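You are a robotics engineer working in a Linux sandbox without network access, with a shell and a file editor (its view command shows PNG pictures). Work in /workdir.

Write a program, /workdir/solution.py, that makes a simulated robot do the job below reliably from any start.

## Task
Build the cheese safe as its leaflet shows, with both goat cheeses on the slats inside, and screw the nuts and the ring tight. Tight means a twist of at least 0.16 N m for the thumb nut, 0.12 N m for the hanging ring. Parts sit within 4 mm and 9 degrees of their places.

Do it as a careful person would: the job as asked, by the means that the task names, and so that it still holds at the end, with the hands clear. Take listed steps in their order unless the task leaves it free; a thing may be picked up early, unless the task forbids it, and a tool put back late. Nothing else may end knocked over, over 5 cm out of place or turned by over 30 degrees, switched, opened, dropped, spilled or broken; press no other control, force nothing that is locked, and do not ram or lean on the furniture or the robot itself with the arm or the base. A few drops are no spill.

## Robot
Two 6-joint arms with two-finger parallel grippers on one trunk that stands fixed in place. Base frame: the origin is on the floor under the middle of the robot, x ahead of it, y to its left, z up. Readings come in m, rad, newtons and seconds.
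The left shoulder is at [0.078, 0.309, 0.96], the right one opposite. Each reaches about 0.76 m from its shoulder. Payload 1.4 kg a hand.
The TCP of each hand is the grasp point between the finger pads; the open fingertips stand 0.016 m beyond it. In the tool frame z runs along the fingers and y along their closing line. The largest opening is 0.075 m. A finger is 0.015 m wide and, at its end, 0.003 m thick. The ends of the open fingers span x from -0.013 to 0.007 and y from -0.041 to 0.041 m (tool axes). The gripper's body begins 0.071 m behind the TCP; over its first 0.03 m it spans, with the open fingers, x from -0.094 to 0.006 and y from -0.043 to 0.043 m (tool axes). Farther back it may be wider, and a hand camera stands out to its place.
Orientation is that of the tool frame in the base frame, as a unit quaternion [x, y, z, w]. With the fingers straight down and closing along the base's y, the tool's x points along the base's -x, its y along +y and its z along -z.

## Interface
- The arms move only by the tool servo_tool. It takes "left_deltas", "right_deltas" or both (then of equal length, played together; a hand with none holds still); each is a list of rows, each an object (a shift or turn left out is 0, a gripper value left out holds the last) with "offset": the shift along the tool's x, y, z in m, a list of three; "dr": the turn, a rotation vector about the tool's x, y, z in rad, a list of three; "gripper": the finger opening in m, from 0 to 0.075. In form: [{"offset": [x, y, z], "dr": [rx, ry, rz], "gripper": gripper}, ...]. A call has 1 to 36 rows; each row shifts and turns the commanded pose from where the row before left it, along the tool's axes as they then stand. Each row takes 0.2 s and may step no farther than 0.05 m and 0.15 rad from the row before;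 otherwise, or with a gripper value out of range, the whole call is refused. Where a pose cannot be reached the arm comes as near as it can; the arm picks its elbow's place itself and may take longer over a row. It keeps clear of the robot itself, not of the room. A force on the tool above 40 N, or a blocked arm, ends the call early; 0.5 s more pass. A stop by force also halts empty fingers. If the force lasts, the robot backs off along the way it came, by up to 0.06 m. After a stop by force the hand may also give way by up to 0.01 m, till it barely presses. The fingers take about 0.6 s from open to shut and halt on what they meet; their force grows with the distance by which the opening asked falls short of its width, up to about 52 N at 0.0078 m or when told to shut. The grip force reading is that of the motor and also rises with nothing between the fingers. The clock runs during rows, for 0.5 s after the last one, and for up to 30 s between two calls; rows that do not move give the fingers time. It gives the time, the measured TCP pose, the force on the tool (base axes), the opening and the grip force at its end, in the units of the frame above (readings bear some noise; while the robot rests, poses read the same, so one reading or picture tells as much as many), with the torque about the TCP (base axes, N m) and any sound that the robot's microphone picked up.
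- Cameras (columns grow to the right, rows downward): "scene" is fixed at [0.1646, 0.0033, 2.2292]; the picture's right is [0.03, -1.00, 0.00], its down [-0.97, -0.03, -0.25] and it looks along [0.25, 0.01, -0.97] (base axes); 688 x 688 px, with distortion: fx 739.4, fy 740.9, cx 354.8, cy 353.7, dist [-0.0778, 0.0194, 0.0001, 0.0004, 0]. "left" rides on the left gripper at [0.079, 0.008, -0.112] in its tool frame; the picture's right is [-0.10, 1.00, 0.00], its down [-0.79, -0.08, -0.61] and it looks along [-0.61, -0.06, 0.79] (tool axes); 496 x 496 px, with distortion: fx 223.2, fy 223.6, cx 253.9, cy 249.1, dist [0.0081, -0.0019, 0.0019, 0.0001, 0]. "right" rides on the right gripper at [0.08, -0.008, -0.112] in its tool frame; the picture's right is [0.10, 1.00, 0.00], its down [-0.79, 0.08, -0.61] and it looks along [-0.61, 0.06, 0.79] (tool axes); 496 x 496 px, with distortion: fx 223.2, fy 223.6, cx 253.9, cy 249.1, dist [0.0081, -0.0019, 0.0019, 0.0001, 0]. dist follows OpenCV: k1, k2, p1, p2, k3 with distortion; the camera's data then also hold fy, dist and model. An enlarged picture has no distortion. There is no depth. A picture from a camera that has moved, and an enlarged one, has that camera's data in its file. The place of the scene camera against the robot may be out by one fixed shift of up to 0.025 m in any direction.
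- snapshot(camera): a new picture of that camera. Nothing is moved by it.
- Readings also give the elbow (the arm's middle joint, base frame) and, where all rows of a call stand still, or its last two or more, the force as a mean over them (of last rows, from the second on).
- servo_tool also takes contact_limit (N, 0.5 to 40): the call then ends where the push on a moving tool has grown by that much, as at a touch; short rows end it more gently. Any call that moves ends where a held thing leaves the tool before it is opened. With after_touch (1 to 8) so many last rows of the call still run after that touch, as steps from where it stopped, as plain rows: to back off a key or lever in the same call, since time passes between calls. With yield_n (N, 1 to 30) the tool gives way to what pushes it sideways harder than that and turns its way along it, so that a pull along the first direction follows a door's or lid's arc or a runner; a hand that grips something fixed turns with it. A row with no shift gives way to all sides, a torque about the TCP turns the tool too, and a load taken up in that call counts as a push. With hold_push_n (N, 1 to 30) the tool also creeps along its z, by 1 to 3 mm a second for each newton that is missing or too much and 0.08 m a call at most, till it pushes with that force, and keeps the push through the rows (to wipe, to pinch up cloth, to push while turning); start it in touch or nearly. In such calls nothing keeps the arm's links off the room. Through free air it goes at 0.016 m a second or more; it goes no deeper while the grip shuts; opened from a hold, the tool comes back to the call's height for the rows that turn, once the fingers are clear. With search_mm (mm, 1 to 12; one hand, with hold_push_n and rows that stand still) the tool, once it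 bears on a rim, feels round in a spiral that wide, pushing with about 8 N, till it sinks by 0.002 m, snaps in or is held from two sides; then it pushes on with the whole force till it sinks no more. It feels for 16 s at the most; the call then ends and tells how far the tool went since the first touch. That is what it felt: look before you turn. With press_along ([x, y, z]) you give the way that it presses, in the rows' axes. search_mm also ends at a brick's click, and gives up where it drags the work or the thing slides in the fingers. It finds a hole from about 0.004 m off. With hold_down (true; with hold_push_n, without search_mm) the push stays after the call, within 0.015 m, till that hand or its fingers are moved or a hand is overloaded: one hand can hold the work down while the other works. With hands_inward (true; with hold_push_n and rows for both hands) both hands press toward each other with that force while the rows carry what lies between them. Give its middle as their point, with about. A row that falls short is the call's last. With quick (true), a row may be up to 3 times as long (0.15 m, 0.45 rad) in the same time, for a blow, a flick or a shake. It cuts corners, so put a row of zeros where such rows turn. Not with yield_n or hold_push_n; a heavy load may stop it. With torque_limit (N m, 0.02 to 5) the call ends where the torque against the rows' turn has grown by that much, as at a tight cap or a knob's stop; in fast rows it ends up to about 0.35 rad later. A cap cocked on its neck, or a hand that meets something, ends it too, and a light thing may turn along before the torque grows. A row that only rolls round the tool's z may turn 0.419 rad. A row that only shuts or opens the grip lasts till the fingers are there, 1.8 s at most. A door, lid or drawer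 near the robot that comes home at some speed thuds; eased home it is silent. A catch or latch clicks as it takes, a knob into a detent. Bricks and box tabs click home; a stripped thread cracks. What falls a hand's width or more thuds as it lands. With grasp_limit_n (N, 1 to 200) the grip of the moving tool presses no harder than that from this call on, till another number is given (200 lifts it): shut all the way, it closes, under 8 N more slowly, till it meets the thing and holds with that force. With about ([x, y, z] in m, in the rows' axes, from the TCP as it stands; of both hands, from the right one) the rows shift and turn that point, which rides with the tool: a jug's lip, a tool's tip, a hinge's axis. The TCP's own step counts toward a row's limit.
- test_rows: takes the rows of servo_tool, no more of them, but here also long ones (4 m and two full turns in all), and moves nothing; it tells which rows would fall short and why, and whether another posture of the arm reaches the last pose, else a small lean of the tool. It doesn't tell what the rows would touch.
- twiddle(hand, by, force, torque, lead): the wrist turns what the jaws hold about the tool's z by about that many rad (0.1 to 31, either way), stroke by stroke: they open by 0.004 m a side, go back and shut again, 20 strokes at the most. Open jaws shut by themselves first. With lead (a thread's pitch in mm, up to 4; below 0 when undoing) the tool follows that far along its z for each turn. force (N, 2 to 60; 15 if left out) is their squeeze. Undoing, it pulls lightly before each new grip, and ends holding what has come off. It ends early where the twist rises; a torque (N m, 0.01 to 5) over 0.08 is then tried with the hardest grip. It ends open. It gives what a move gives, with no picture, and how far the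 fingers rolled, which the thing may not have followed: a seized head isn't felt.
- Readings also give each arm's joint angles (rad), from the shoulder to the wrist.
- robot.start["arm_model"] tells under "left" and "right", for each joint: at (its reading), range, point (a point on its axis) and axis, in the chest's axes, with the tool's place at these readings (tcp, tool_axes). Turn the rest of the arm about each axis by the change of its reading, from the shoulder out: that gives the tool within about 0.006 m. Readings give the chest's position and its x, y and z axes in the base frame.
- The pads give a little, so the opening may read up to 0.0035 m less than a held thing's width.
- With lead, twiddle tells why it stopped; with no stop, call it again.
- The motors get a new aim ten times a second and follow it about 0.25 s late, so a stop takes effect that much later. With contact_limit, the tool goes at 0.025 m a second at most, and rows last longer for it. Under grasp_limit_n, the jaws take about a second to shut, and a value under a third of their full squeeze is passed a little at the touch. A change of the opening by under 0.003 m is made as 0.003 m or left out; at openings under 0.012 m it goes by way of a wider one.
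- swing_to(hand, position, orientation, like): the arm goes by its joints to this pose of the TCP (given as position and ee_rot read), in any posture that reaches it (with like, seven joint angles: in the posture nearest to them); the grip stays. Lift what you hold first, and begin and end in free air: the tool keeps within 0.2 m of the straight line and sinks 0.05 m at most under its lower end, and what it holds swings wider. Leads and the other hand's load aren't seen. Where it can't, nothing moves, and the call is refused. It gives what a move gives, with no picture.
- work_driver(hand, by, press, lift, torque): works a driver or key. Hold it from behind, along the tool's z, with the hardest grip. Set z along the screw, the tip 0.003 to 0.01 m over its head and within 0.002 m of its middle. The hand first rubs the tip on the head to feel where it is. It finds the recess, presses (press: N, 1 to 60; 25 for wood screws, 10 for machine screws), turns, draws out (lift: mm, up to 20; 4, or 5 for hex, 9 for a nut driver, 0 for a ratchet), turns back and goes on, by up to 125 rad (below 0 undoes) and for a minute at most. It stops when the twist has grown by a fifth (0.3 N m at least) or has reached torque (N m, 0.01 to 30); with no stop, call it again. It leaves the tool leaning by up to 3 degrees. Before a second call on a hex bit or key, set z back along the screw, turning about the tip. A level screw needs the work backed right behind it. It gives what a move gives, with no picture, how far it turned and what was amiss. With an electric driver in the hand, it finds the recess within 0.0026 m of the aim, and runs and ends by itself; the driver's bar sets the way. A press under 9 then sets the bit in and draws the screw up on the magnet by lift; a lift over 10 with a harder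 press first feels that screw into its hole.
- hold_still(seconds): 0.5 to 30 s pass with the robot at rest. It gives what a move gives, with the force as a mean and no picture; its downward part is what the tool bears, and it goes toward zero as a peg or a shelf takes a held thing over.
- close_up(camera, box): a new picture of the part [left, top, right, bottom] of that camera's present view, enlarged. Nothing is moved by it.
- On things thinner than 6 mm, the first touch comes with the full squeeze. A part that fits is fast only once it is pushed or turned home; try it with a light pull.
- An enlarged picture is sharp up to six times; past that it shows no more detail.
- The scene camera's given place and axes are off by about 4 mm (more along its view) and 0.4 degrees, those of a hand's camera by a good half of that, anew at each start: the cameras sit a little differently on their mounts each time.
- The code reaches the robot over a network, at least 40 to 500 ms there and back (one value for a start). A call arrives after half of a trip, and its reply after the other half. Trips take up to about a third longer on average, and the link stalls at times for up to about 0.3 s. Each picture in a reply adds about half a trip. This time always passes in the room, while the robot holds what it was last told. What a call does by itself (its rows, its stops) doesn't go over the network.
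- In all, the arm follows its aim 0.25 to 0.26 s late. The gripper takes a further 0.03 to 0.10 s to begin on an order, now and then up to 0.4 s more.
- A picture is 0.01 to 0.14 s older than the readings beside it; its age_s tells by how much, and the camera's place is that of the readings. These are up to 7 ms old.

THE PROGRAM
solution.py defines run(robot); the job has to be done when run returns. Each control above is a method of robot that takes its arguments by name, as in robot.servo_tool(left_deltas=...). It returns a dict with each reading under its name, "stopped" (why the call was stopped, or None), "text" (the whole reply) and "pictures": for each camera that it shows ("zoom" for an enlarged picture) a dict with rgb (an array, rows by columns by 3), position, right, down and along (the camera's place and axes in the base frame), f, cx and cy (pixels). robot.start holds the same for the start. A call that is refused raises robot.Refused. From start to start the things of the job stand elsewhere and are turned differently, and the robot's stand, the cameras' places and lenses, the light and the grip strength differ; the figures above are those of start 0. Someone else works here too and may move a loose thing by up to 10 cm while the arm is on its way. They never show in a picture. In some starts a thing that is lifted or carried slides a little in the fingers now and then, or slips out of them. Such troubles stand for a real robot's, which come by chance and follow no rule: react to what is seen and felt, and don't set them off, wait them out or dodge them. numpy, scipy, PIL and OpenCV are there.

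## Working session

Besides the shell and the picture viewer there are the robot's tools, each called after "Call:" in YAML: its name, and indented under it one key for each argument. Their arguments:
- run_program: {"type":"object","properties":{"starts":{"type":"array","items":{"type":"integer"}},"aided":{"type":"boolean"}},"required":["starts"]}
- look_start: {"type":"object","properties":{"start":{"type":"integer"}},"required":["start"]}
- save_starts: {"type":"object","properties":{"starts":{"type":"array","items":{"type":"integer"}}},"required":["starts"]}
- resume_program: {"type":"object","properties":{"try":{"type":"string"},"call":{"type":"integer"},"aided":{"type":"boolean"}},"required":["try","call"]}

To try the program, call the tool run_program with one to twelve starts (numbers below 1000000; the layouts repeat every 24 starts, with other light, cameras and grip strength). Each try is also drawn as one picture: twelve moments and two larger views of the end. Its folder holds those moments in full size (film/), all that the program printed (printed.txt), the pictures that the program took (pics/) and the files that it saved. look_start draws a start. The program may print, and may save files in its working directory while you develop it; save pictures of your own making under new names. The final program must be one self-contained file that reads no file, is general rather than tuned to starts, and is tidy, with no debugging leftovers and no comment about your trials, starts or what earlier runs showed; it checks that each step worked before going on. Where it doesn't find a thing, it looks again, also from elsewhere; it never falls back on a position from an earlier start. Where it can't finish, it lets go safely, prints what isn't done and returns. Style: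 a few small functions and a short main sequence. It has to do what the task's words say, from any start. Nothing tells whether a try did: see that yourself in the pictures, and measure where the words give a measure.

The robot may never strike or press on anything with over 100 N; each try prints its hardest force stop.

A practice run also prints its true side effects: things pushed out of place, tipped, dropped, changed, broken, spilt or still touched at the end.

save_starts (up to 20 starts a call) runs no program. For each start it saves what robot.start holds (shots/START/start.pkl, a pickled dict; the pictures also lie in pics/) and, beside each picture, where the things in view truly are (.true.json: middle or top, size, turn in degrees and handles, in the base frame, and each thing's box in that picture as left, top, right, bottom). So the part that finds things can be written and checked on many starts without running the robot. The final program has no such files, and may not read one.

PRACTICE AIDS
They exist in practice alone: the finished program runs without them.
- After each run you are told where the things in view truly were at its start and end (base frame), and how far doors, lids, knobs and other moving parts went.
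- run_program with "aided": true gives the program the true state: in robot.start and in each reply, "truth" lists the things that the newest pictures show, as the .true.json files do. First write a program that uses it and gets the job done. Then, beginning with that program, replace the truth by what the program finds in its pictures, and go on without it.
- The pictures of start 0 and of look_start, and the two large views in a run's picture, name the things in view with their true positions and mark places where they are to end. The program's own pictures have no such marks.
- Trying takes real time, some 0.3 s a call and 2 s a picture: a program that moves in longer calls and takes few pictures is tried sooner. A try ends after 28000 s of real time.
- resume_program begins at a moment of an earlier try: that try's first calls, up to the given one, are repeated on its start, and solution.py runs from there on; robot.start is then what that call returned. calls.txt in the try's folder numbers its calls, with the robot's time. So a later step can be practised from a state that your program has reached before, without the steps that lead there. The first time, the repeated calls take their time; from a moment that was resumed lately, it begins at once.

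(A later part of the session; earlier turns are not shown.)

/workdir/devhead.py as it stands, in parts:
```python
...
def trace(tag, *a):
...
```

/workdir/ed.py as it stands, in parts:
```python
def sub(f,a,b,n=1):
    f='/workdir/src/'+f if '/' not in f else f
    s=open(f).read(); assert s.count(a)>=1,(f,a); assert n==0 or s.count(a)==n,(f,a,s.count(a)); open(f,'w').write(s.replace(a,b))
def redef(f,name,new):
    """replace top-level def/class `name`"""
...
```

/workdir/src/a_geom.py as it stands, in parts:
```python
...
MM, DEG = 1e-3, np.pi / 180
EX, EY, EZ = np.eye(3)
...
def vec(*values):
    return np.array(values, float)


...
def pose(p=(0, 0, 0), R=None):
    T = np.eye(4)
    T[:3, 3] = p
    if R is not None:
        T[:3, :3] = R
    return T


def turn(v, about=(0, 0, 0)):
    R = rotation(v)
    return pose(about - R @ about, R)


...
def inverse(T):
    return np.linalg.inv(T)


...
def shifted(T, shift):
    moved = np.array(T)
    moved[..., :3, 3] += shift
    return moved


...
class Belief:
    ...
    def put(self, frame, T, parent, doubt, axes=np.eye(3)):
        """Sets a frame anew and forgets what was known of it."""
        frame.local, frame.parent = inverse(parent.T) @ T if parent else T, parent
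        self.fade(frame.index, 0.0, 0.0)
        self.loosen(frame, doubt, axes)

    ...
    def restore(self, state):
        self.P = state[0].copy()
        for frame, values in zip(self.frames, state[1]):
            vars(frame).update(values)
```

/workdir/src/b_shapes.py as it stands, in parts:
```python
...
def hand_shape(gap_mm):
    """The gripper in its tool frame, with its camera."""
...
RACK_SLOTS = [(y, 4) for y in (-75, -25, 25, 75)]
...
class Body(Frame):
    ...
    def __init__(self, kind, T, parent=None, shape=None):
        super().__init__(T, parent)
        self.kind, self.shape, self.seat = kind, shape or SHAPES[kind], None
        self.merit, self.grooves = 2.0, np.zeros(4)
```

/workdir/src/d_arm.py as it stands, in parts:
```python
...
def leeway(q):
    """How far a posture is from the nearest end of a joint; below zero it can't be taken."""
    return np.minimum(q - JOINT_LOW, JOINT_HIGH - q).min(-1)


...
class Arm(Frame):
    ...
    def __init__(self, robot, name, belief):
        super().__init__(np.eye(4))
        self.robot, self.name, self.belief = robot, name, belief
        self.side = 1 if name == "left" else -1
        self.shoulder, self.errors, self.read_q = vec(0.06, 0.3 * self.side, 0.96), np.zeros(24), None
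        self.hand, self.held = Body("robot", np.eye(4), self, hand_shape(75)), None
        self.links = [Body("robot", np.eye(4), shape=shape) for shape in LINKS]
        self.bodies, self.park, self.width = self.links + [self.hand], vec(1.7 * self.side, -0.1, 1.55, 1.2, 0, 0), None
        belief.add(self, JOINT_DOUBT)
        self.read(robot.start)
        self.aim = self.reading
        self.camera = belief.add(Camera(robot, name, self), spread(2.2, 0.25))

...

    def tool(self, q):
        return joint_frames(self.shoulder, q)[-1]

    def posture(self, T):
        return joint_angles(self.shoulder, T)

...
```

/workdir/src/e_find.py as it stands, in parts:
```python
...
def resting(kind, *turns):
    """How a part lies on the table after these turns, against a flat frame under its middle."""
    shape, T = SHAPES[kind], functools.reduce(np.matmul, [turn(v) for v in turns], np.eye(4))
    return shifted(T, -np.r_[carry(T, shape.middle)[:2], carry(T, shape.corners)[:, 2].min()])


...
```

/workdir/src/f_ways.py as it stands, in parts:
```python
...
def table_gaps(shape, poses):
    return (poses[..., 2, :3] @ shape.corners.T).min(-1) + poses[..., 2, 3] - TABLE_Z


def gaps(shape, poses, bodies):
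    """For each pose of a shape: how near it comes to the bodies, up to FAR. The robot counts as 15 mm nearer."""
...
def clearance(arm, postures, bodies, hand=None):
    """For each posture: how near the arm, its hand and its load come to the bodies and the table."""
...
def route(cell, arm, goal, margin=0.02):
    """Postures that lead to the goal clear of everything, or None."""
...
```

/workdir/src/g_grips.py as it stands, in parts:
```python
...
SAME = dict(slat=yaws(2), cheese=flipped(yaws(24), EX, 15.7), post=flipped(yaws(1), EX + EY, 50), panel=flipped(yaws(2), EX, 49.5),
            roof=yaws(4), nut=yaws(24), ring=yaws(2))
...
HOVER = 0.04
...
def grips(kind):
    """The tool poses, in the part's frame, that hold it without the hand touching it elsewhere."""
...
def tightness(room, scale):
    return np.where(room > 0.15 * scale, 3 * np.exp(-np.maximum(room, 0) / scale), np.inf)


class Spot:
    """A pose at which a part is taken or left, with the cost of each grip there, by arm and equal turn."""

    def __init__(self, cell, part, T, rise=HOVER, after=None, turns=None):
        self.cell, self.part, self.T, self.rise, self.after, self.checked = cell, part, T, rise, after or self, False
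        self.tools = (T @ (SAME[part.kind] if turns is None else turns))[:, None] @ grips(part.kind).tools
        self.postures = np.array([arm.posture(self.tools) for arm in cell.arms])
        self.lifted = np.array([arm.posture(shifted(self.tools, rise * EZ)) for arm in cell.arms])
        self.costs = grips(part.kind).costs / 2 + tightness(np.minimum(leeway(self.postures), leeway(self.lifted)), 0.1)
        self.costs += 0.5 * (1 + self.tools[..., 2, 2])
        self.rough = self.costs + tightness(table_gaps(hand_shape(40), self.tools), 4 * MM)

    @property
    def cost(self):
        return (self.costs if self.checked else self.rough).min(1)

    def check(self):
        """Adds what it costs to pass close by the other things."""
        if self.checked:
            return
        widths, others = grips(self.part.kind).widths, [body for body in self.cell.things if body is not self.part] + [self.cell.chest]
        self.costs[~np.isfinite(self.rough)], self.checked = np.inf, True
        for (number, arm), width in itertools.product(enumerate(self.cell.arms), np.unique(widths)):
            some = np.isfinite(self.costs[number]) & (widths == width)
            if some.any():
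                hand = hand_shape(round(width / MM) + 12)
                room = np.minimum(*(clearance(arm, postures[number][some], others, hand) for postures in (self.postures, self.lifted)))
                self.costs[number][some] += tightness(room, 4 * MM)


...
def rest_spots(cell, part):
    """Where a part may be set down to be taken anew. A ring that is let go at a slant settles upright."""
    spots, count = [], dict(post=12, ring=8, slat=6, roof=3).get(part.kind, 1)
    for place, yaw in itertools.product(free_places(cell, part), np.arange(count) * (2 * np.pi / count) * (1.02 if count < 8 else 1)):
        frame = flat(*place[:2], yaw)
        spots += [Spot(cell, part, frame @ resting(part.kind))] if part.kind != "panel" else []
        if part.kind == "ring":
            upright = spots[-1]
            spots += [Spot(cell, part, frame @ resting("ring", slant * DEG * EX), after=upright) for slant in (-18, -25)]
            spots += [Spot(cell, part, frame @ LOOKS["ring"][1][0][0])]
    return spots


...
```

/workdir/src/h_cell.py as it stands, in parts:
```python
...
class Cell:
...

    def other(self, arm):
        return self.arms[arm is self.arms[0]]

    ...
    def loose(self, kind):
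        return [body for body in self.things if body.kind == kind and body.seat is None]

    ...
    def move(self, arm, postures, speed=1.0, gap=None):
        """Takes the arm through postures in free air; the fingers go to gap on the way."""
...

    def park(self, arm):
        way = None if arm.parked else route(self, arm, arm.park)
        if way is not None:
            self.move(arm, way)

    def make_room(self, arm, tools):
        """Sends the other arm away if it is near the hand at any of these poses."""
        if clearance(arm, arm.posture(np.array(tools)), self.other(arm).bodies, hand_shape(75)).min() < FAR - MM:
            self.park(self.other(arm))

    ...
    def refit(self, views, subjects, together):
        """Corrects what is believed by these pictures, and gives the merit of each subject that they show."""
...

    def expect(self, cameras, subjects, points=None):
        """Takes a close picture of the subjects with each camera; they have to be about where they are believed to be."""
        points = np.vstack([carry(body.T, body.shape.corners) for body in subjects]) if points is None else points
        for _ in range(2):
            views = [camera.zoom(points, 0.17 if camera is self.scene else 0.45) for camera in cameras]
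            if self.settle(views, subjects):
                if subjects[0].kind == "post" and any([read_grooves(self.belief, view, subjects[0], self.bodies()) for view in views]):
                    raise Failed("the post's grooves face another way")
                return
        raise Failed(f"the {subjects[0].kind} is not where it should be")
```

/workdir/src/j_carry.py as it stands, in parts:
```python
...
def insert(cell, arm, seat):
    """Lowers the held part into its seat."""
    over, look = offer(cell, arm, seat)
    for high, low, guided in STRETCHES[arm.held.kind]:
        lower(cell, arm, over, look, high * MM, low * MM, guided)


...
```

```bash
cd /workdir; cat src/l_screw.py src/y_job.py src/z_main.py devhead.py m1.py m6.py xlib.py rv.py ed.py tmp/plan.py tmp/mock.py
```

```text
# ---------------------------------------------------------------- screwing

LEAD = MM / (2 * np.pi)
HEADINGS = 48
# The width across which a part is turned, and the turn after which it can be taken in the same way again.
KNURL = dict(nut=(24 * MM, 1e-6), ring=(35.5 * MM, np.pi / 2))
TIGHT = dict(nut=0.16, ring=0.12)


def turning_room(cell, part, T):
    """The tool poses on a part at its thread, and by arm, heading and grip how far each can turn clockwise."""
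    spot = Spot(cell, part, T, 0.008, turns=yaws(HEADINGS))
    spot.check()
    free = spot.costs - grips(part.kind).costs / 2 - 0.5 * (1 + spot.tools[..., 2, 2]) < 2.2
    return spot.tools, (np.cumprod([np.roll(free, k, 1) for k in range(HEADINGS)], 0).sum(0) - 1) * 2 * np.pi / HEADINGS


def axis_of(cell, part):
    return cell.base.T @ pose((inverse(cell.base.T) @ part.T)[:3, 3])


def swing(cell, arm, axis, tool, angle, speed=1.0, gap=None, **options):
    """Turns the tool clockwise about an upright axis, sinking as the thread does. Tells why it was stopped."""
    shares = np.linspace(0, 1, int(abs(angle) / (0.122 * speed)) + 2)[1:]
    tools = [shifted(turn(-share * angle * EZ, axis[:3, 3]) @ tool, -share * angle * LEAD * EZ) for share in shares]
    return cell.send({arm: [dict(gripper=gap)] * (gap is not None) + arm.rows(arm.posture(np.array(tools))) + [{}, {}]}, **options)


def plan_strokes(cell, part, near):
    """The arm, the first hold and the span of the longest stroke; the arm that is near has the advantage."""
    axis, ways = axis_of(cell, part), grips(part.kind)
    tools, room = turning_room(cell, part, axis)
    worth = np.minimum(room, 3.6) - 0.3 * ways.costs + 0.5 * np.array([arm is near for arm in cell.arms])[:, None, None]
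    number, heading, grip = np.unravel_index(np.where(np.isclose(ways.widths, KNURL[part.kind][0]), worth + 0.01 * room, -9).argmax(), room.shape)
    if room[number, heading, grip] < KNURL[part.kind][1] + 0.3:
        raise Failed(f"no room to turn the {part.kind}")
    trace("strokes", cell.arms[number].name, room[number, heading, grip] / DEG, "pitch", np.arccos(min(1, -tools[heading, grip][2, 2])) / DEG)
    return SimpleNamespace(part=part, arm=cell.arms[number], hold=inverse(axis) @ tools[heading, grip], span=room[number, heading, grip],
                           gap=KNURL[part.kind][0] + 13 * MM, done=None)


def reach_back(cell, plan):
    """Brings the open fingers round the part, as far back in the stroke as they can take it."""
    arm, part = plan.arm, plan.part

    def skip():
        closing = inverse(part.T) @ axis_of(cell, part) @ plan.hold
        return np.arctan2(closing[1, 1], closing[0, 1]) % KNURL[part.kind][1]

    def look():
        cell.expect([arm.camera], [part, cell.base], carry(part.T, part.shape.middle + 0.035 * np.array(CORNERS)))

    def wanted():
        return axis_of(cell, part) @ turn(-(done + wrap(skip() - done, KNURL[part.kind][1])) * EZ) @ plan.hold

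    done = skip()
    if plan.done is None:
        cell.make_room(arm, [wanted() @ np.eye(4), axis_of(cell, part) @ turn(-plan.span * EZ) @ plan.hold])
        cell.travel(arm, arm.posture(shifted(wanted(), part.shape.high[2] * EZ + 0.012 * EZ)), plan.gap)
        line_up(cell, arm, lambda: shifted(wanted(), part.shape.high[2] * EZ + 0.012 * EZ), look, spread(3, 3), 2)
        cell.slide(arm, wanted())
    elif swing(cell, arm, axis_of(cell, part), axis_of(cell, part) @ turn(-plan.done * EZ) @ plan.hold, done - plan.done, gap=plan.gap):
        raise Failed(f"the {arm.name} arm was stopped")
    cell.jostle(cell.base)
    line_up(cell, arm, wanted, look, spread(1.3, 3), 2)
    plan.done = done


def stroke(cell, plan, force, most=np.inf, speed=1.0, **options):
    """Grips the part and turns it by one stroke. Gives the angle, and whether the twist stopped it."""
    arm, part = plan.arm, plan.part
    reach_back(cell, plan)
    cell.send({arm: [dict(gripper=0.0)]}, grasp_limit_n=force)
    if arm.gap < 3 * MM:
        raise Failed(f"the fingers missed the {part.kind}")
    before, axis, angle = arm.T, axis_of(cell, part), min(plan.span - plan.done, most)
    stopped = swing(cell, arm, axis, axis @ turn(-plan.done * EZ) @ plan.hold, angle, speed, **options)
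    angle += wrap(-yaw_of(arm.T @ inverse(before)) - angle + 1.5) - 1.5
    plan.done += angle
    note_turned(cell, part, angle)
    trace("stroke", part.kind, force, angle / DEG, "twist", arm.twist, "height", part.local[2, 3] * 1e3, (stopped or "")[:30])
    return angle, bool(stopped)


def note_turned(cell, part, angle):
    sink = np.clip(part.local[2, 3] - SEATS[part.kind][part.seat][2, 3], 0, max(angle, 0) * LEAD)
    cell.belief.relabel(part, pose(-sink * EZ, rotation(-angle * EZ)))
    cell.belief.loosen(part, spread((0.15, 0.15, 0.4), (0.2, 0.2, 3)))


def start_thread(cell, arm, seat, number):
    """Sets the held part on its thread and gives it a first turn."""
    part = arm.held
    over, look = offer(cell, arm, seat)
    lower(cell, arm, over, look, 11 * MM, 5 * MM, True)
    tool = over(5 * MM) @ inverse(part.local)
    way = arm.posture(np.array([turn(-angle * EZ, over(0)[:3, 3]) @ tool for angle in np.arange(0, 3.6, 0.1)]))
    others = [body for body in cell.things if body is not part] + [cell.chest]
    free = (leeway(way) > 0.08) & (clearance(arm, way, others, arm.hand.shape) > MM)
    cell.make_room(arm, arm.tool(way[free]))
    angle = 0.1 * max(np.cumprod(free).sum() - 1, 0)
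    swing(cell, arm, over(0), tool, angle)
    trace("started", angle / DEG)
    let_go(cell, arm)
    cell.belief.put(part, over(6 * MM) @ turn(-angle * EZ), cell.base, spread((0.7, 0.7, 1), (1, 1, 4)))
    part.seat = number
    return angle


# ---------------------------------------------------------------- the job

def recover(cell):
    """Frees the hands after a step that went wrong, and finds out anew where everything is."""
    for arm in cell.arms:
        if arm.held and arm.gap < 0.5 * arm.width - MM:
            part, arm.held = arm.held, None
            cell.belief.attach(part, None)
            cell.things.remove(part)
        if arm.held:
            raise Failed("still holding")
        if not arm.parked:
            cell.send({arm: [dict(gripper=min(arm.gap + 12 * MM, 0.075))]})
            rise_clear(cell, arm)
    take_stock(cell)


def rise_clear(cell, arm):
    way = arm.line(shifted(arm.T, 0.06 * EZ))
    if clearance(arm, arm.q[None], cell.obstacles(arm))[0] < 0.01 and leeway(way).min() > 0:
        cell.move(arm, way, 0.5)


def persist(cell, step, *details):
    """Does a step; where it goes wrong, puts things in order and does it again."""
    for _ in range(5):
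        try:
            return step(cell, *details)
        except Failed as trouble:
            trace("trouble", repr(trouble))
            recover(cell)
    raise Failed("gave up")


# ---------------------------------------------------------------- the job

def run(robot):
    cell = Cell(robot)
    first_survey(cell)
    bring_base(cell)
import pickle, time, os, sys, traceback
np.set_printoptions(precision=1, suppress=True, linewidth=170)
class Counted:
    def __init__(s, robot, n=0): s.r, s.n, s.t, s.truth = robot, n, 0, None; s.start, s.Refused = robot.start, robot.Refused
    def __getattr__(s, name):
        def call(**k):
            r = getattr(s.r, name)(**k); s.n += 1; s.t = r.get('time_s', s.t); s.last = r
            if r.get('truth'): s.truth = r['truth']
            return r
        return call
DEV = SimpleNamespace(robot=None, t0=time.time(), log=None, cell=None)
def dev_overlay(view, bodies, allb):
    im = np.ascontiguousarray(view.rgb).copy()
    for b in bodies:
        if not len(b.shape.marks) or not in_view(view, b): continue
        n, pix, nor, s = visible_marks(view, b, allb)
        for u, nn in zip(pix, nor):
            t = np.array([nn[1], -nn[0]]) * 1.5
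            cv2.line(im, tuple(int(v * 16) for v in u - t), tuple(int(v * 16) for v in u + t), (0, 255, 0), 1, cv2.LINE_AA, 4)
    return im
def dump_state(cell):
    fr = cell.belief.frames; num = lambda f: None if f is None else fr.index(f)
    return dict(P=cell.belief.P.copy(), edge=cell.edge, things=[num(b) for b in cell.things], kept=[b.T for b in cell.kept_free],
        frames=[dict(local=f.local, parent=num(f.parent), kind=getattr(f, 'kind', None), held=num(getattr(f, 'held', None)), nominal=getattr(f, 'nominal', None),
                     **{k: getattr(f, k) for k in ('seat', 'merit', 'grooves', 'white', 'errors', 'read_q', 'reading', 'aim', 'gap', 'width', 'force', 'tight') if hasattr(f, k)}) for f in fr])
def load_state(cell, st):
    B = cell.belief
    while len(B.frames) < len(st['frames']):
        cell.stock.append(B.add(Body('panel', np.eye(4)), spread(1, 1)))
        for b in cell.stock:
            if b.kind == 'rack': b.shape = EMPTY_RACK
    fr = B.frames; get = lambda k: None if k is None else fr[k]
    B.P = st['P'].copy(); cell.floor.local = flat(st['edge'], 0); cell.things = [fr[k] for k in st['things']]
    cell.kept_free = [Body('room', T, shape=KEPT_FREE) for T in st['kept']]
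    for f, d in zip(fr, st['frames']):
        vars(f).update({k: v for k, v in d.items() if k not in ('parent', 'held', 'kind', 'nominal')}); f.parent = get(d['parent'])
        if isinstance(f, Camera): f.nominal = d['nominal']
        if isinstance(f, Arm):
            f.held = get(d['held']); f.terms = f.error_terms(f.read_q); f.hand.shape = hand_shape(round(f.gap / MM)); f.nudge(0)
def trace(tag, *a):
    if DEV.robot is None: return
    n = DEV.robot.n
    if DEV.log is None: DEV.log = open('log.txt', 'w'); os.makedirs('dbg', exist_ok=True)
    def fmt(x): return '%.3g' % x if isinstance(x, (float, np.floating)) else str(x)
    if tag == 'sent':
        rows, r = a
        a = [f"{arm.name[0]}{len(o)} F{np.round(arm.force).astype(int)} g{arm.gap*1e3:.1f}" for arm, o in rows.items()] + [r['stopped'] or '']
        extra = [l for l in r['text'].split('\n') if 'sound' in l.lower() or 'hear' in l.lower() or 'micro' in l.lower()]
        a += extra
    if tag == 'before':
        pickle.dump((dump_state(a[0]), [v.camera.name for v in a[1]], [a[0].belief.frames.index(b) for b in a[2]]), open(f'dbg/pre{n}.pkl', 'wb')); return
    if tag == 'look':
        cell, views, subjects, scores, widen = a; allb = cell.bodies()
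        ims = [cv2.resize(dev_overlay(v, cell.things, allb), (496, 496), interpolation=cv2.INTER_AREA) for v in views]
        cv2.imwrite(f'dbg/{n:04d}{"w" * os.path.exists(f"dbg/{n:04d}.jpg")}.jpg', np.hstack(ims)[..., ::-1])
        a = ['+'.join(v.camera.name[0] for v in views)] + ['%s %.2f' % (b.kind, -1 if s is None else s) for b, s in zip(subjects, scores)][:8] + ['W'] * widen
    if tag == 'trouble':
        pickle.dump(dump_state(DEV.cell), open(f'dbg/trouble{n}.pkl', 'wb'))
    if tag == 'step':
        pickle.dump(dump_state(a[0]), open(f'dbg/step{n}.pkl', 'wb')); a = a[1:]
    line = '%d t%.0f r%.0f %s %s' % (n, DEV.robot.t, time.time() - DEV.t0, tag, ' '.join(map(fmt, a)))
    DEV.log.write(line + '\n'); DEV.log.flush()
    if tag in ('trouble', 'end'): print(line[:200])
def run(robot):
    DEV.robot = robot = Counted(robot); cell = DEV.cell = Cell(robot)
    try:
        first_survey(cell); trace('step', cell, 'surveyed', [b.kind for b in missing(cell)])
        persist(cell, bring_base); trace('step', cell, 'base', cell.base.p * 1e3)
        for kind in ('slat', 'cheese', 'post', 'panel', 'roof'):
            while open_seats(cell, kind):
                persist(cell, advance, kind); trace('step', cell, kind)
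    except Exception as e:
        trace('trouble', repr(e)); DEV.log.write(traceback.format_exc()); DEV.log.flush()
    trace('end')
def run(robot):
    cell = resumed(robot, 1128, 8, '/workdir/runs/019_start8/dbg/step1128.pkl'); robot = DEV.robot
    try:
        part = [b for b in cell.things if b.kind == 'ring'][0]; turned = 1.0
        plan = plan_strokes(cell, part, cell.arms[1]); stops = 0
        while turned < 7.5 * 2 * np.pi and stops < 1:
            late = turned > 4.6 * 2 * np.pi
            angle, stopped = stroke(cell, plan, 200 if late else 10, speed=0.6 if late else 1.0, torque_limit=0.3); tell('seen', part, plan.arm)
            turned += angle; stops += stopped and late; trace('turns', turned / 2 / np.pi); trace('step', cell, 'stroke')
        for limit in (0.3, 0.35, 0.4, 0.45, 0.5, 0.6):
            stroke(cell, plan, 200, 25 * DEG, 0.4, torque_limit=limit); trace('stroke limit', limit)
            reach_back(cell, plan); tell('seen', part, plan.arm)
        draw_back(cell, plan.arm, 0.04); trace('step', cell, 'ring')
    except Exception as e:
        trace('trouble', repr(e)); DEV.log.write(traceback.format_exc()); DEV.log.flush()
    trace('end')
def tell(tag, part, arm):
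    t = DEV.robot.truth or []
    t = t['things'] if isinstance(t, dict) else t
    near = [x for x in t if np.linalg.norm(vec(*x['centre'])[:2] - part.p[:2]) < 0.02 and ('nut' in x['name'] or 'ring' in x['name'])]
    roof = [x for x in t if 'roof' in x['name']]
    trace(tag, (inverse(DEV.cell.base.T) @ part.T)[:3, 3] * 1e3, 'base', DEV.cell.base.p * 1e3, [{k: v for k, v in x.items() if k not in ('box', 'name', 'size')} for x in near], [(x['centre'], x['yaw']) for x in roof])
def resumed(robot, n, start, state):
    first = robot.start
    DEV.robot = robot = Counted(robot, n); robot.start = pickle.load(open(f'/workdir/shots/{start}/start.pkl', 'rb'))
    cell = DEV.cell = Cell(robot); load_state(cell, pickle.load(open(state, 'rb')))
    cell.send({arm: [{}] for arm in cell.arms}); return cell
# offline access to a run: exec(open('/workdir/rv.py').read()); cell,views,subjects=reopen(run,n)
exec(open('/workdir/dev.py').read()); _t=trace; exec(open('/workdir/devhead.py').read()); trace=_t
def new_cell(run): return Cell(SimpleNamespace(start=pickle.load(open(f'/workdir/shots/{int(run.split("start")[1])%24}/start.pkl','rb'))))
def picfile(run,n):
    run=run if run.startswith('/') else f'/workdir/runs/{run}'
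    calls=[int(l.split()[0]) for l in open(f'{run}/calls.txt') if 'close_up' in l]
    pics=sorted(glob.glob(f'{run}/pics/*_zoom.png'),key=lambda f:int(os.path.basename(f).split('_')[0]))
    return dict(zip(calls[::-1],pics[::-1]))[n]
def reopen(run,n):
    run=glob.glob(f'/workdir/runs/{run}')[0]; cell=new_cell(run)
    if os.path.exists(f'{run}/dbg/pre{n}.pkl'):
        st,names,subs=pickle.load(open(f'{run}/dbg/pre{n}.pkl','rb')); load_state(cell,st)
        cams={c.name:c for c in [cell.scene]+[a.camera for a in cell.arms]}
        views=[View(loadpic(picfile(run,n-len(names)+1+k)),cams[c]) for k,c in enumerate(names)]
        return cell,views,[cell.belief.frames[k] for k in subs]
    load_state(cell,pickle.load(open(f'{run}/dbg/step{n}.pkl','rb'))); return cell,None,None
def sub(f,a,b,n=1):
    f='/workdir/src/'+f if '/' not in f else f
    s=open(f).read(); assert s.count(a)>=1,(f,a); assert n==0 or s.count(a)==n,(f,a,s.count(a)); open(f,'w').write(s.replace(a,b))
def redef(f,name,new):
    """replace top-level def/class `name`"""
    import ast
    f='/workdir/src/'+f; s=open(f).read(); L=s.split('\n'); nodes=ast.parse(s).body
    for part in name.split('.'):
        node=[n for n in nodes if getattr(n,'name',None)==part][0]; nodes=node.body
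    a=min([node.lineno]+[d.lineno for d in node.decorator_list])-1
    open(f,'w').write('\n'.join(L[:a]+new.strip('\n').split('\n')+L[node.end_lineno:]))
exec(open('/workdir/tmp/mock.py').read())
def rr(p): return min(np.hypot(p[0]-.06,abs(p[1])-.3),9)
def play(n,stop=None):
    cell=mock(n); out=[]; t0=time.time()
    goal=work_place(cell); cell.kept_free=[Body("room", shifted(goal, 0.1 * EX), shape=KEPT_FREE)]
    out.append('base %.2f,%.2f->%.2f miss%s'%(*cell.base.p[:2],goal[0,3],[b.kind for b in missing(cell)]))
    if np.abs(difference(cell.base.T, goal) / spread(25, 10)).max() > 1:
        while parts:=in_the_way(cell,goal):
            for part in parts:
                leg=first_leg(cell,[part],[Spot(cell,part,goal@s,ABOVE[part.kind]) for s in SEATS[part.kind]],direct=False)
                if leg: part.local=flat(*leg.target[:2,3],yaw_of(leg.target)) if part.kind=='ring' and tilt_of(leg.target)<.6 else leg.target; out.append('aside:'+part.kind[0]); break
            else: out.append('STUCK aside '+parts[0].kind); cell.things.remove(parts[0])
        try: rod_holds(cell,goal)
        except Failed: out.append('NOHOLD')
        cell.base.local=goal
    for kind in SEATS:
        if kind==stop: return cell
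        s=''
        for _ in range(12):
            if not cell.loose(kind): break
            nums=open_seats(cell,kind)
            leg=first_leg(cell,cell.loose(kind),[seat_spot(cell,cell.loose(kind)[0],cell.base.T@SEATS[kind][k]) for k in nums])
            if leg is None:
                b=cell.loose(kind)[0]; s+=' [FAIL '+' '.join('%.2f,%.2f r%.2f'%(*b.p[:2],rr(b.p)) for b in cell.loose(kind))+'] '
                if stop=='fail': return cell
                b.local,b.seat=cell.base.T@SEATS[kind][nums[0]],nums[0]; continue
            leg.part.local=flat(*leg.target[:2,3],yaw_of(leg.target)) if kind=='ring' and leg.goal is None and tilt_of(leg.target)<.6 else leg.target
            s+='-' if leg.goal is None else '%d'%min(leg.cost,9) if leg.cost<10 else '!'
            if leg.goal is not None: leg.part.seat=nums[leg.goal]
        out.append(kind[:2]+':'+s)
    print(n,'%.0fs'%(time.time()-t0),*out,flush=True)
if __name__=='__main__':
    for n in map(int,sys.argv[1:]): play(n)
exec(open('/workdir/dev.py').read())
def mock(n):
    cell=Cell(SimpleNamespace(start=pickle.load(open(f'/workdir/shots/{n}/start.pkl','rb'))))
    L=pickle.load(open(f'/workdir/tmp/lay{n}.pkl','rb')); off=L[-1][1]*MM*(1,1,0); cell.floor.local=flat(L[-2][1]-off[0],0)
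    for k,T in L[:-2]:
        b=next(b for b in cell.stock if b.kind==k and b not in cell.things); b.local=shifted(T,-off); cell.things.append(b)
    cell.unpack_rack(); cell.floor.local=flat(cell.base.p[0]-.25,0)
    for a in cell.arms: a.read_q=a.park; a.terms=a.error_terms(a.park); a.nudge(0)
    return cell
```

```bash
cd /workdir; cp -r src tmp/src_before_recovery; cat > tmp/edit1.py <<'EOF'
import sys; sys.path.insert(0,'/workdir')
from ed import *
sub('b_shapes.py','self.merit, self.grooves = 2.0, np.zeros(4)','self.merit, self.grooves, self.tight = 2.0, np.zeros(4), False')
sub('d_arm.py','''    def tool(self, q):''','''    @property
    def has_lost(self):
        return self.held is not None and self.gap < 0.5 * self.width - MM

    def tool(self, q):''')
# ---- grips
redef('g_grips.py','Spot','''
def grips_on(cell, part):
    """The grips to reckon with: all of them, or the one in which a hand has the part."""
    if part.parent in cell.arms:
        return SimpleNamespace(tools=inverse(part.local)[None], widths=vec(part.parent.width), costs=vec(0))
    return grips(part.kind)


class Spot:
    """A pose at which a part is taken or left, with the cost of each grip there, by arm and equal turn."""

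    def __init__(self, cell, part, T, rise=HOVER, after=None, turns=None):
        self.cell, self.part, self.T, self.after, self.checked, self.grips = cell, part, T, after or self, False, grips_on(cell, part)
        self.tools = (T @ (SAME[part.kind] if turns is None else turns))[:, None] @ self.grips.tools
        self.postures = np.array([arm.posture(self.tools) for arm in cell.arms])
        self.lifted = np.array([arm.posture(shifted(self.tools, rise * EZ)) for arm in cell.arms])
        self.dislike = np.array([self.grips.costs / 2 + 0.5 * (1 + self.tools[..., 2, 2]) + self.ill_luck(arm) for arm in cell.arms])
        self.costs = self.dislike + tightness(np.minimum(leeway(self.postures), leeway(self.lifted)), 0.1)
        self.costs[[part.parent is cell.other(arm) for arm in cell.arms]] = np.inf
        self.rough = self.costs + tightness(table_gaps(hand_shape(40), self.tools), 4 * MM)

    @property
    def cost(self):
        return (self.costs if self.checked else self.rough).min(1)

    def ill_luck(self, arm):
        """Counts against tool poses like those at which something has gone wrong."""
        return sum(2 * np.exp(-np.square((self.tools - tool) * (2, 2, 2, 25)).sum((-1, -2))) for tool in arm.mishaps)

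    def check(self):
        """Adds what it costs to pass close by the other things."""
        if self.checked:
            return
        others = [body for body in self.cell.things if body is not self.part] + [self.cell.chest]
        self.costs[~np.isfinite(self.rough)], self.checked = np.inf, True
        for (number, arm), width in itertools.product(enumerate(self.cell.arms), np.unique(self.grips.widths)):
            some = np.isfinite(self.costs[number]) & (self.grips.widths == width)
            if some.any():
                hand = hand_shape(round(width / MM) + 12)
                room = np.minimum(*(clearance(arm, postures[number][some], others, hand) for postures in (self.postures, self.lifted)))
                self.costs[number][some] += tightness(room, 4 * MM)
''')
sub('g_grips.py','''        spots += [Spot(cell, part, frame @ resting(part.kind))] if part.kind != "panel" else []''','''        spots.append(Spot(cell, part, frame @ resting(part.kind)))''')
sub('g_grips.py','''    spots, count = [], dict(post=12''','''    if part.kind == "panel":
        slots = [cell.loose("rack")[0].T @ pose(vec(0, y, z) * MM) for y, z in RACK_SLOTS]
        others = [panel for panel in cell.loose("panel") if panel is not part]
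        return [Spot(cell, part, T) for T in slots if gaps(part.shape, T[None], others)[0] > 0.01]
    spots, count = [], dict(post=12''')
open('/workdir/src/g_grips.py','a').write('''
def held_leg(cell, arm, ends):
    """The carry for a part that is in the hand already: to one of the end spots if its hold allows, or else to a rest."""
    choices = []
    for spots, extra in ((ends, 0), (rest_spots(cell, arm.held), 4)):
        for spot in sorted(spots, key=lambda spot: spot.cost.min())[:20]:
            spot.check()
            choices.append((spot.cost.min() + extra, spot))
    cost, target = min(choices, key=lambda choice: choice[0], default=(np.inf, None))
    if cost == np.inf:
        return None
    there = target.tools[target.costs[cell.arms.index(arm), :, 0].argmin(), 0]
    trace("held leg", arm.held.kind, arm.name, round(cost, 1), target in ends)
    return SimpleNamespace(part=arm.held, arm=arm, target=there @ arm.held.local, goal=ends.index(target) if target in ends else None)

''')
sub('d_arm.py','''        self.aim = self.reading
        self.camera''','''        self.aim, self.errand, self.mishaps = self.reading, None, []
        self.camera''')
# ---- cell
sub('h_cell.py','if arm.held and arm.gap < 0.5 * arm.width - MM:','if arm.has_lost:')
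sub('h_cell.py','''    def other(self, arm):''','''    @property
    def safe(self):
        return [self.base] + [body for body in self.things if body.seat is not None]

    def other(self, arm):''')
redef('h_cell.py','Cell.park','''
    def park(self, arm):
        """Takes the arm out of the way; a hand that holds something stays over the table."""
        aside = arm.tool(np.r_[0.4 * arm.side, arm.q[1:]])
        goals = [arm.posture(shifted(aside, rise * EZ)) for rise in (0, 0.06, 0.12)] if arm.held else [arm.park] * (not arm.parked)
        for goal in goals:
            if leeway(goal) > 0 and (way := route(self, arm, goal)) is not None:
                return self.move(arm, way)
''')
sub('h_cell.py','''    def expect(self, cameras''','''    def relocate(self, views, subjects, guesses, doubt, axes=np.eye(3)):
        """Fits the first subject anew from each guess, with the others riding on it. Keeps the best fit if it is good."""
        before, results = self.belief.state(), []
        for T in guesses:
            self.belief.put(subjects[0], T, subjects[0].parent, doubt, axes)
            results.append((np.median(list(self.refit(views, subjects, True).values()) or [0]), self.belief.state()))
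            self.belief.restore(before)
        score, state = max(results, key=lambda result: result[0])
        trace("relocated", subjects[0].kind, [round(result[0], 2) for result in results])
        if score > 1.1:
            self.belief.restore(state)
        return score > 1.1

    def expect(self, cameras''')
EOF
python3 tmp/edit1.py; grep -n "seated" runs/01[3-5]*/log.txt | awk '{$1="";$2="";$3=""; print}' | sort | head -70
```

```text
   seated cheese [ 0.1 1.8 -0.8 -0.3 -0. -0.3]
   seated cheese [ 0.2 1. -0.7 -0.2 0. -0.1]
   seated cheese [ 1.3 -0.4 -0.4 0.2 0. -0.1]
   seated cheese [ 1.4 0.3 -0.8 -0.2 0.6 -0.1]
   seated cheese [-0.1 -0.6 -0.7 -0.1 -0. 0. ]
   seated cheese [-0.3 0.2 -0.4 -0.1 0.1 0. ]
   seated cheese [-0.5 -0.5 -0.8 0.1 -0.2 0.1]
   seated cheese [-0.5 -1.4 -0.7 0.1 -0.1 -0. ]
   seated cheese [-0.7 0.1 -0.3 0.1 -0.1 0.1]
   seated cheese [-0.9 -0.6 -0.1 0.1 -0.1 0. ]
   seated cheese [-1.1 1.3 -0.5 -0.1 0.1 0.1]
   seated cheese [-1.7 -0.7 -0.8 -0.1 -0.1 -0. ]
   seated cheese [-1.8 -0.3 -0.8 0.1 -0.2 -0.2]
   seated cheese [-2.1 1. -0.6 -0.1 -0.1 -0. ]
   seated panel [ 0. -0.1 -0. -0.1 -0. 0. ]
   seated panel [ 0. -1. -0. 0.3 -0. -0.5]
   seated panel [ 0. 0. -0. 0.1 0. 0.9]
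   seated panel [ 0. 0.6 -0. -0.1 -0. 1.3]
   seated panel [ 0.1 -1. 0.1 0.3 -0. -0.4]
   seated panel [ 0.1 0.4 -0.3 0.4 -0. 1.4]
   seated panel [ 0.1 0.5 0.1 -0. -0. -0.1]
   seated panel [ 0.2 -1. -0.1 -0.1 -0.4 -0.3]
   seated panel [ 0.4 0.6 1.2 0.1 -0.5 -0.1]
   seated panel [0. 0. 0. 0. 0. 0.]
   seated panel [0. 1. 0.1 0.1 0. 0. ]
   seated post [ 0.1 0.7 0.3 -0.1 -0. -0. ]
   seated post [ 0.3 0.2 0.3 0. 0.2 -0.1]
   seated post [ 0.4 0.1 0.2 0.1 0.1 -0.1]
   seated post [ 0.5 0.6 0.2 -0.4 0. 0.2]
   seated post [ 0.6 -0.5 -0.3 0. 0.1 -0.1]
   seated post [ 0.7 -0. 0.3 0.1 -0. 0.3]
   seated post [ 0.7 0.8 0.1 -0.3 -0. 0.4]
   seated post [ 0.8 0.4 -0. -0.2 0.1 -0.4]
   seated post [ 0.8 0.4 0.4 -0.2 -0. 0.1]
   seated post [ 0.8 0.9 0.2 -0.1 -0.1 0.3]
   seated post [ 0.9 -0.8 0.3 0. 0.1 -0.3]
   seated post [ 0.9 0.2 0.2 0.1 0.1 -0.4]
   seated post [ 1.3 -0.3 0.3 -0.1 0.1 -0.3]
   seated post [-0.3 0. -0.1 0. -0.1 -0.2]
   seated post [-0.3 0.1 0.3 0.1 0. -0.1]
   seated post [-0.4 -0.2 0.1 0.1 0.1 -0.7]
   seated post [-0.5 0.1 -0.1 -0.1 0.1 -0.3]
   seated post [-0.7 -0. 0. -0.1 0. -0.8]
   seated post [-0.8 -0.5 -0.1 -0.1 0.1 -0.7]
   seated post [-0.8 1.2 0.2 -0.1 0. 0.5]
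   seated post [-0.9 0.3 0.2 -0.1 -0.1 0.2]
   seated roof [ 0.3 -0.1 0.3 -0.2 0. -0. ]
   seated roof [ 1.3 0.2 0.8 -0.2 -0.1 -0.2]
   seated slat [ 0.1 -0.3 -0.3 -0.1 0. -0.2]
   seated slat [ 0.1 0.8 -0.2 0.2 -0. -0. ]
   seated slat [ 0.3 0.8 -0.2 0.2 0.1 -0.1]
   seated slat [ 0.4 -0.4 -0.2 0. 0. 0.2]
   seated slat [ 0.4 0.5 -0.2 -0. 0. -0.2]
   seated slat [ 0.4 0.5 -0.3 0.1 -0. -0.1]
   seated slat [ 0.5 0.3 -0.2 0.2 -0.1 0.2]
   seated slat [ 0.6 -0.1 -0.1 -0.2 0.2 0.3]
   seated slat [ 0.6 -0.6 -0.1 -0.1 0.1 -0.4]
   seated slat [ 0.6 0.3 -0.2 -0.2 0.1 -0. ]
   seated slat [ 0.7 -1.1 -0.2 0. 0.3 0. ]
   seated slat [ 0.8 -0.5 -0. -0.1 0.1 -0.2]
   seated slat [ 1. 0.9 -0.4 0. -0. -0.2]
   seated slat [ 1.1 -0.1 -0.1 -0.2 0.1 0.2]
   seated slat [ 1.1 0.7 -0.2 -0.1 0. 0.3]
   seated slat [ 1.3 -0.4 0. -0.2 0.1 -0. ]
   seated slat [ 1.4 0.2 -0. -0.3 0.2 0.2]
   seated slat [ 1.7 0.3 -0. -0.1 0.1 0. ]
   seated slat [-0. 0.7 -0.3 -0.2 0. 0.1]
   seated slat [-0.2 -0.3 -0.1 0.2 0. 0. ]
   seated slat [-0.2 0.3 -0.2 0.2 -0.1 0.4]
   seated slat [-0.4 -0.8 -0.2 0.2 -0.1 0.1]
```

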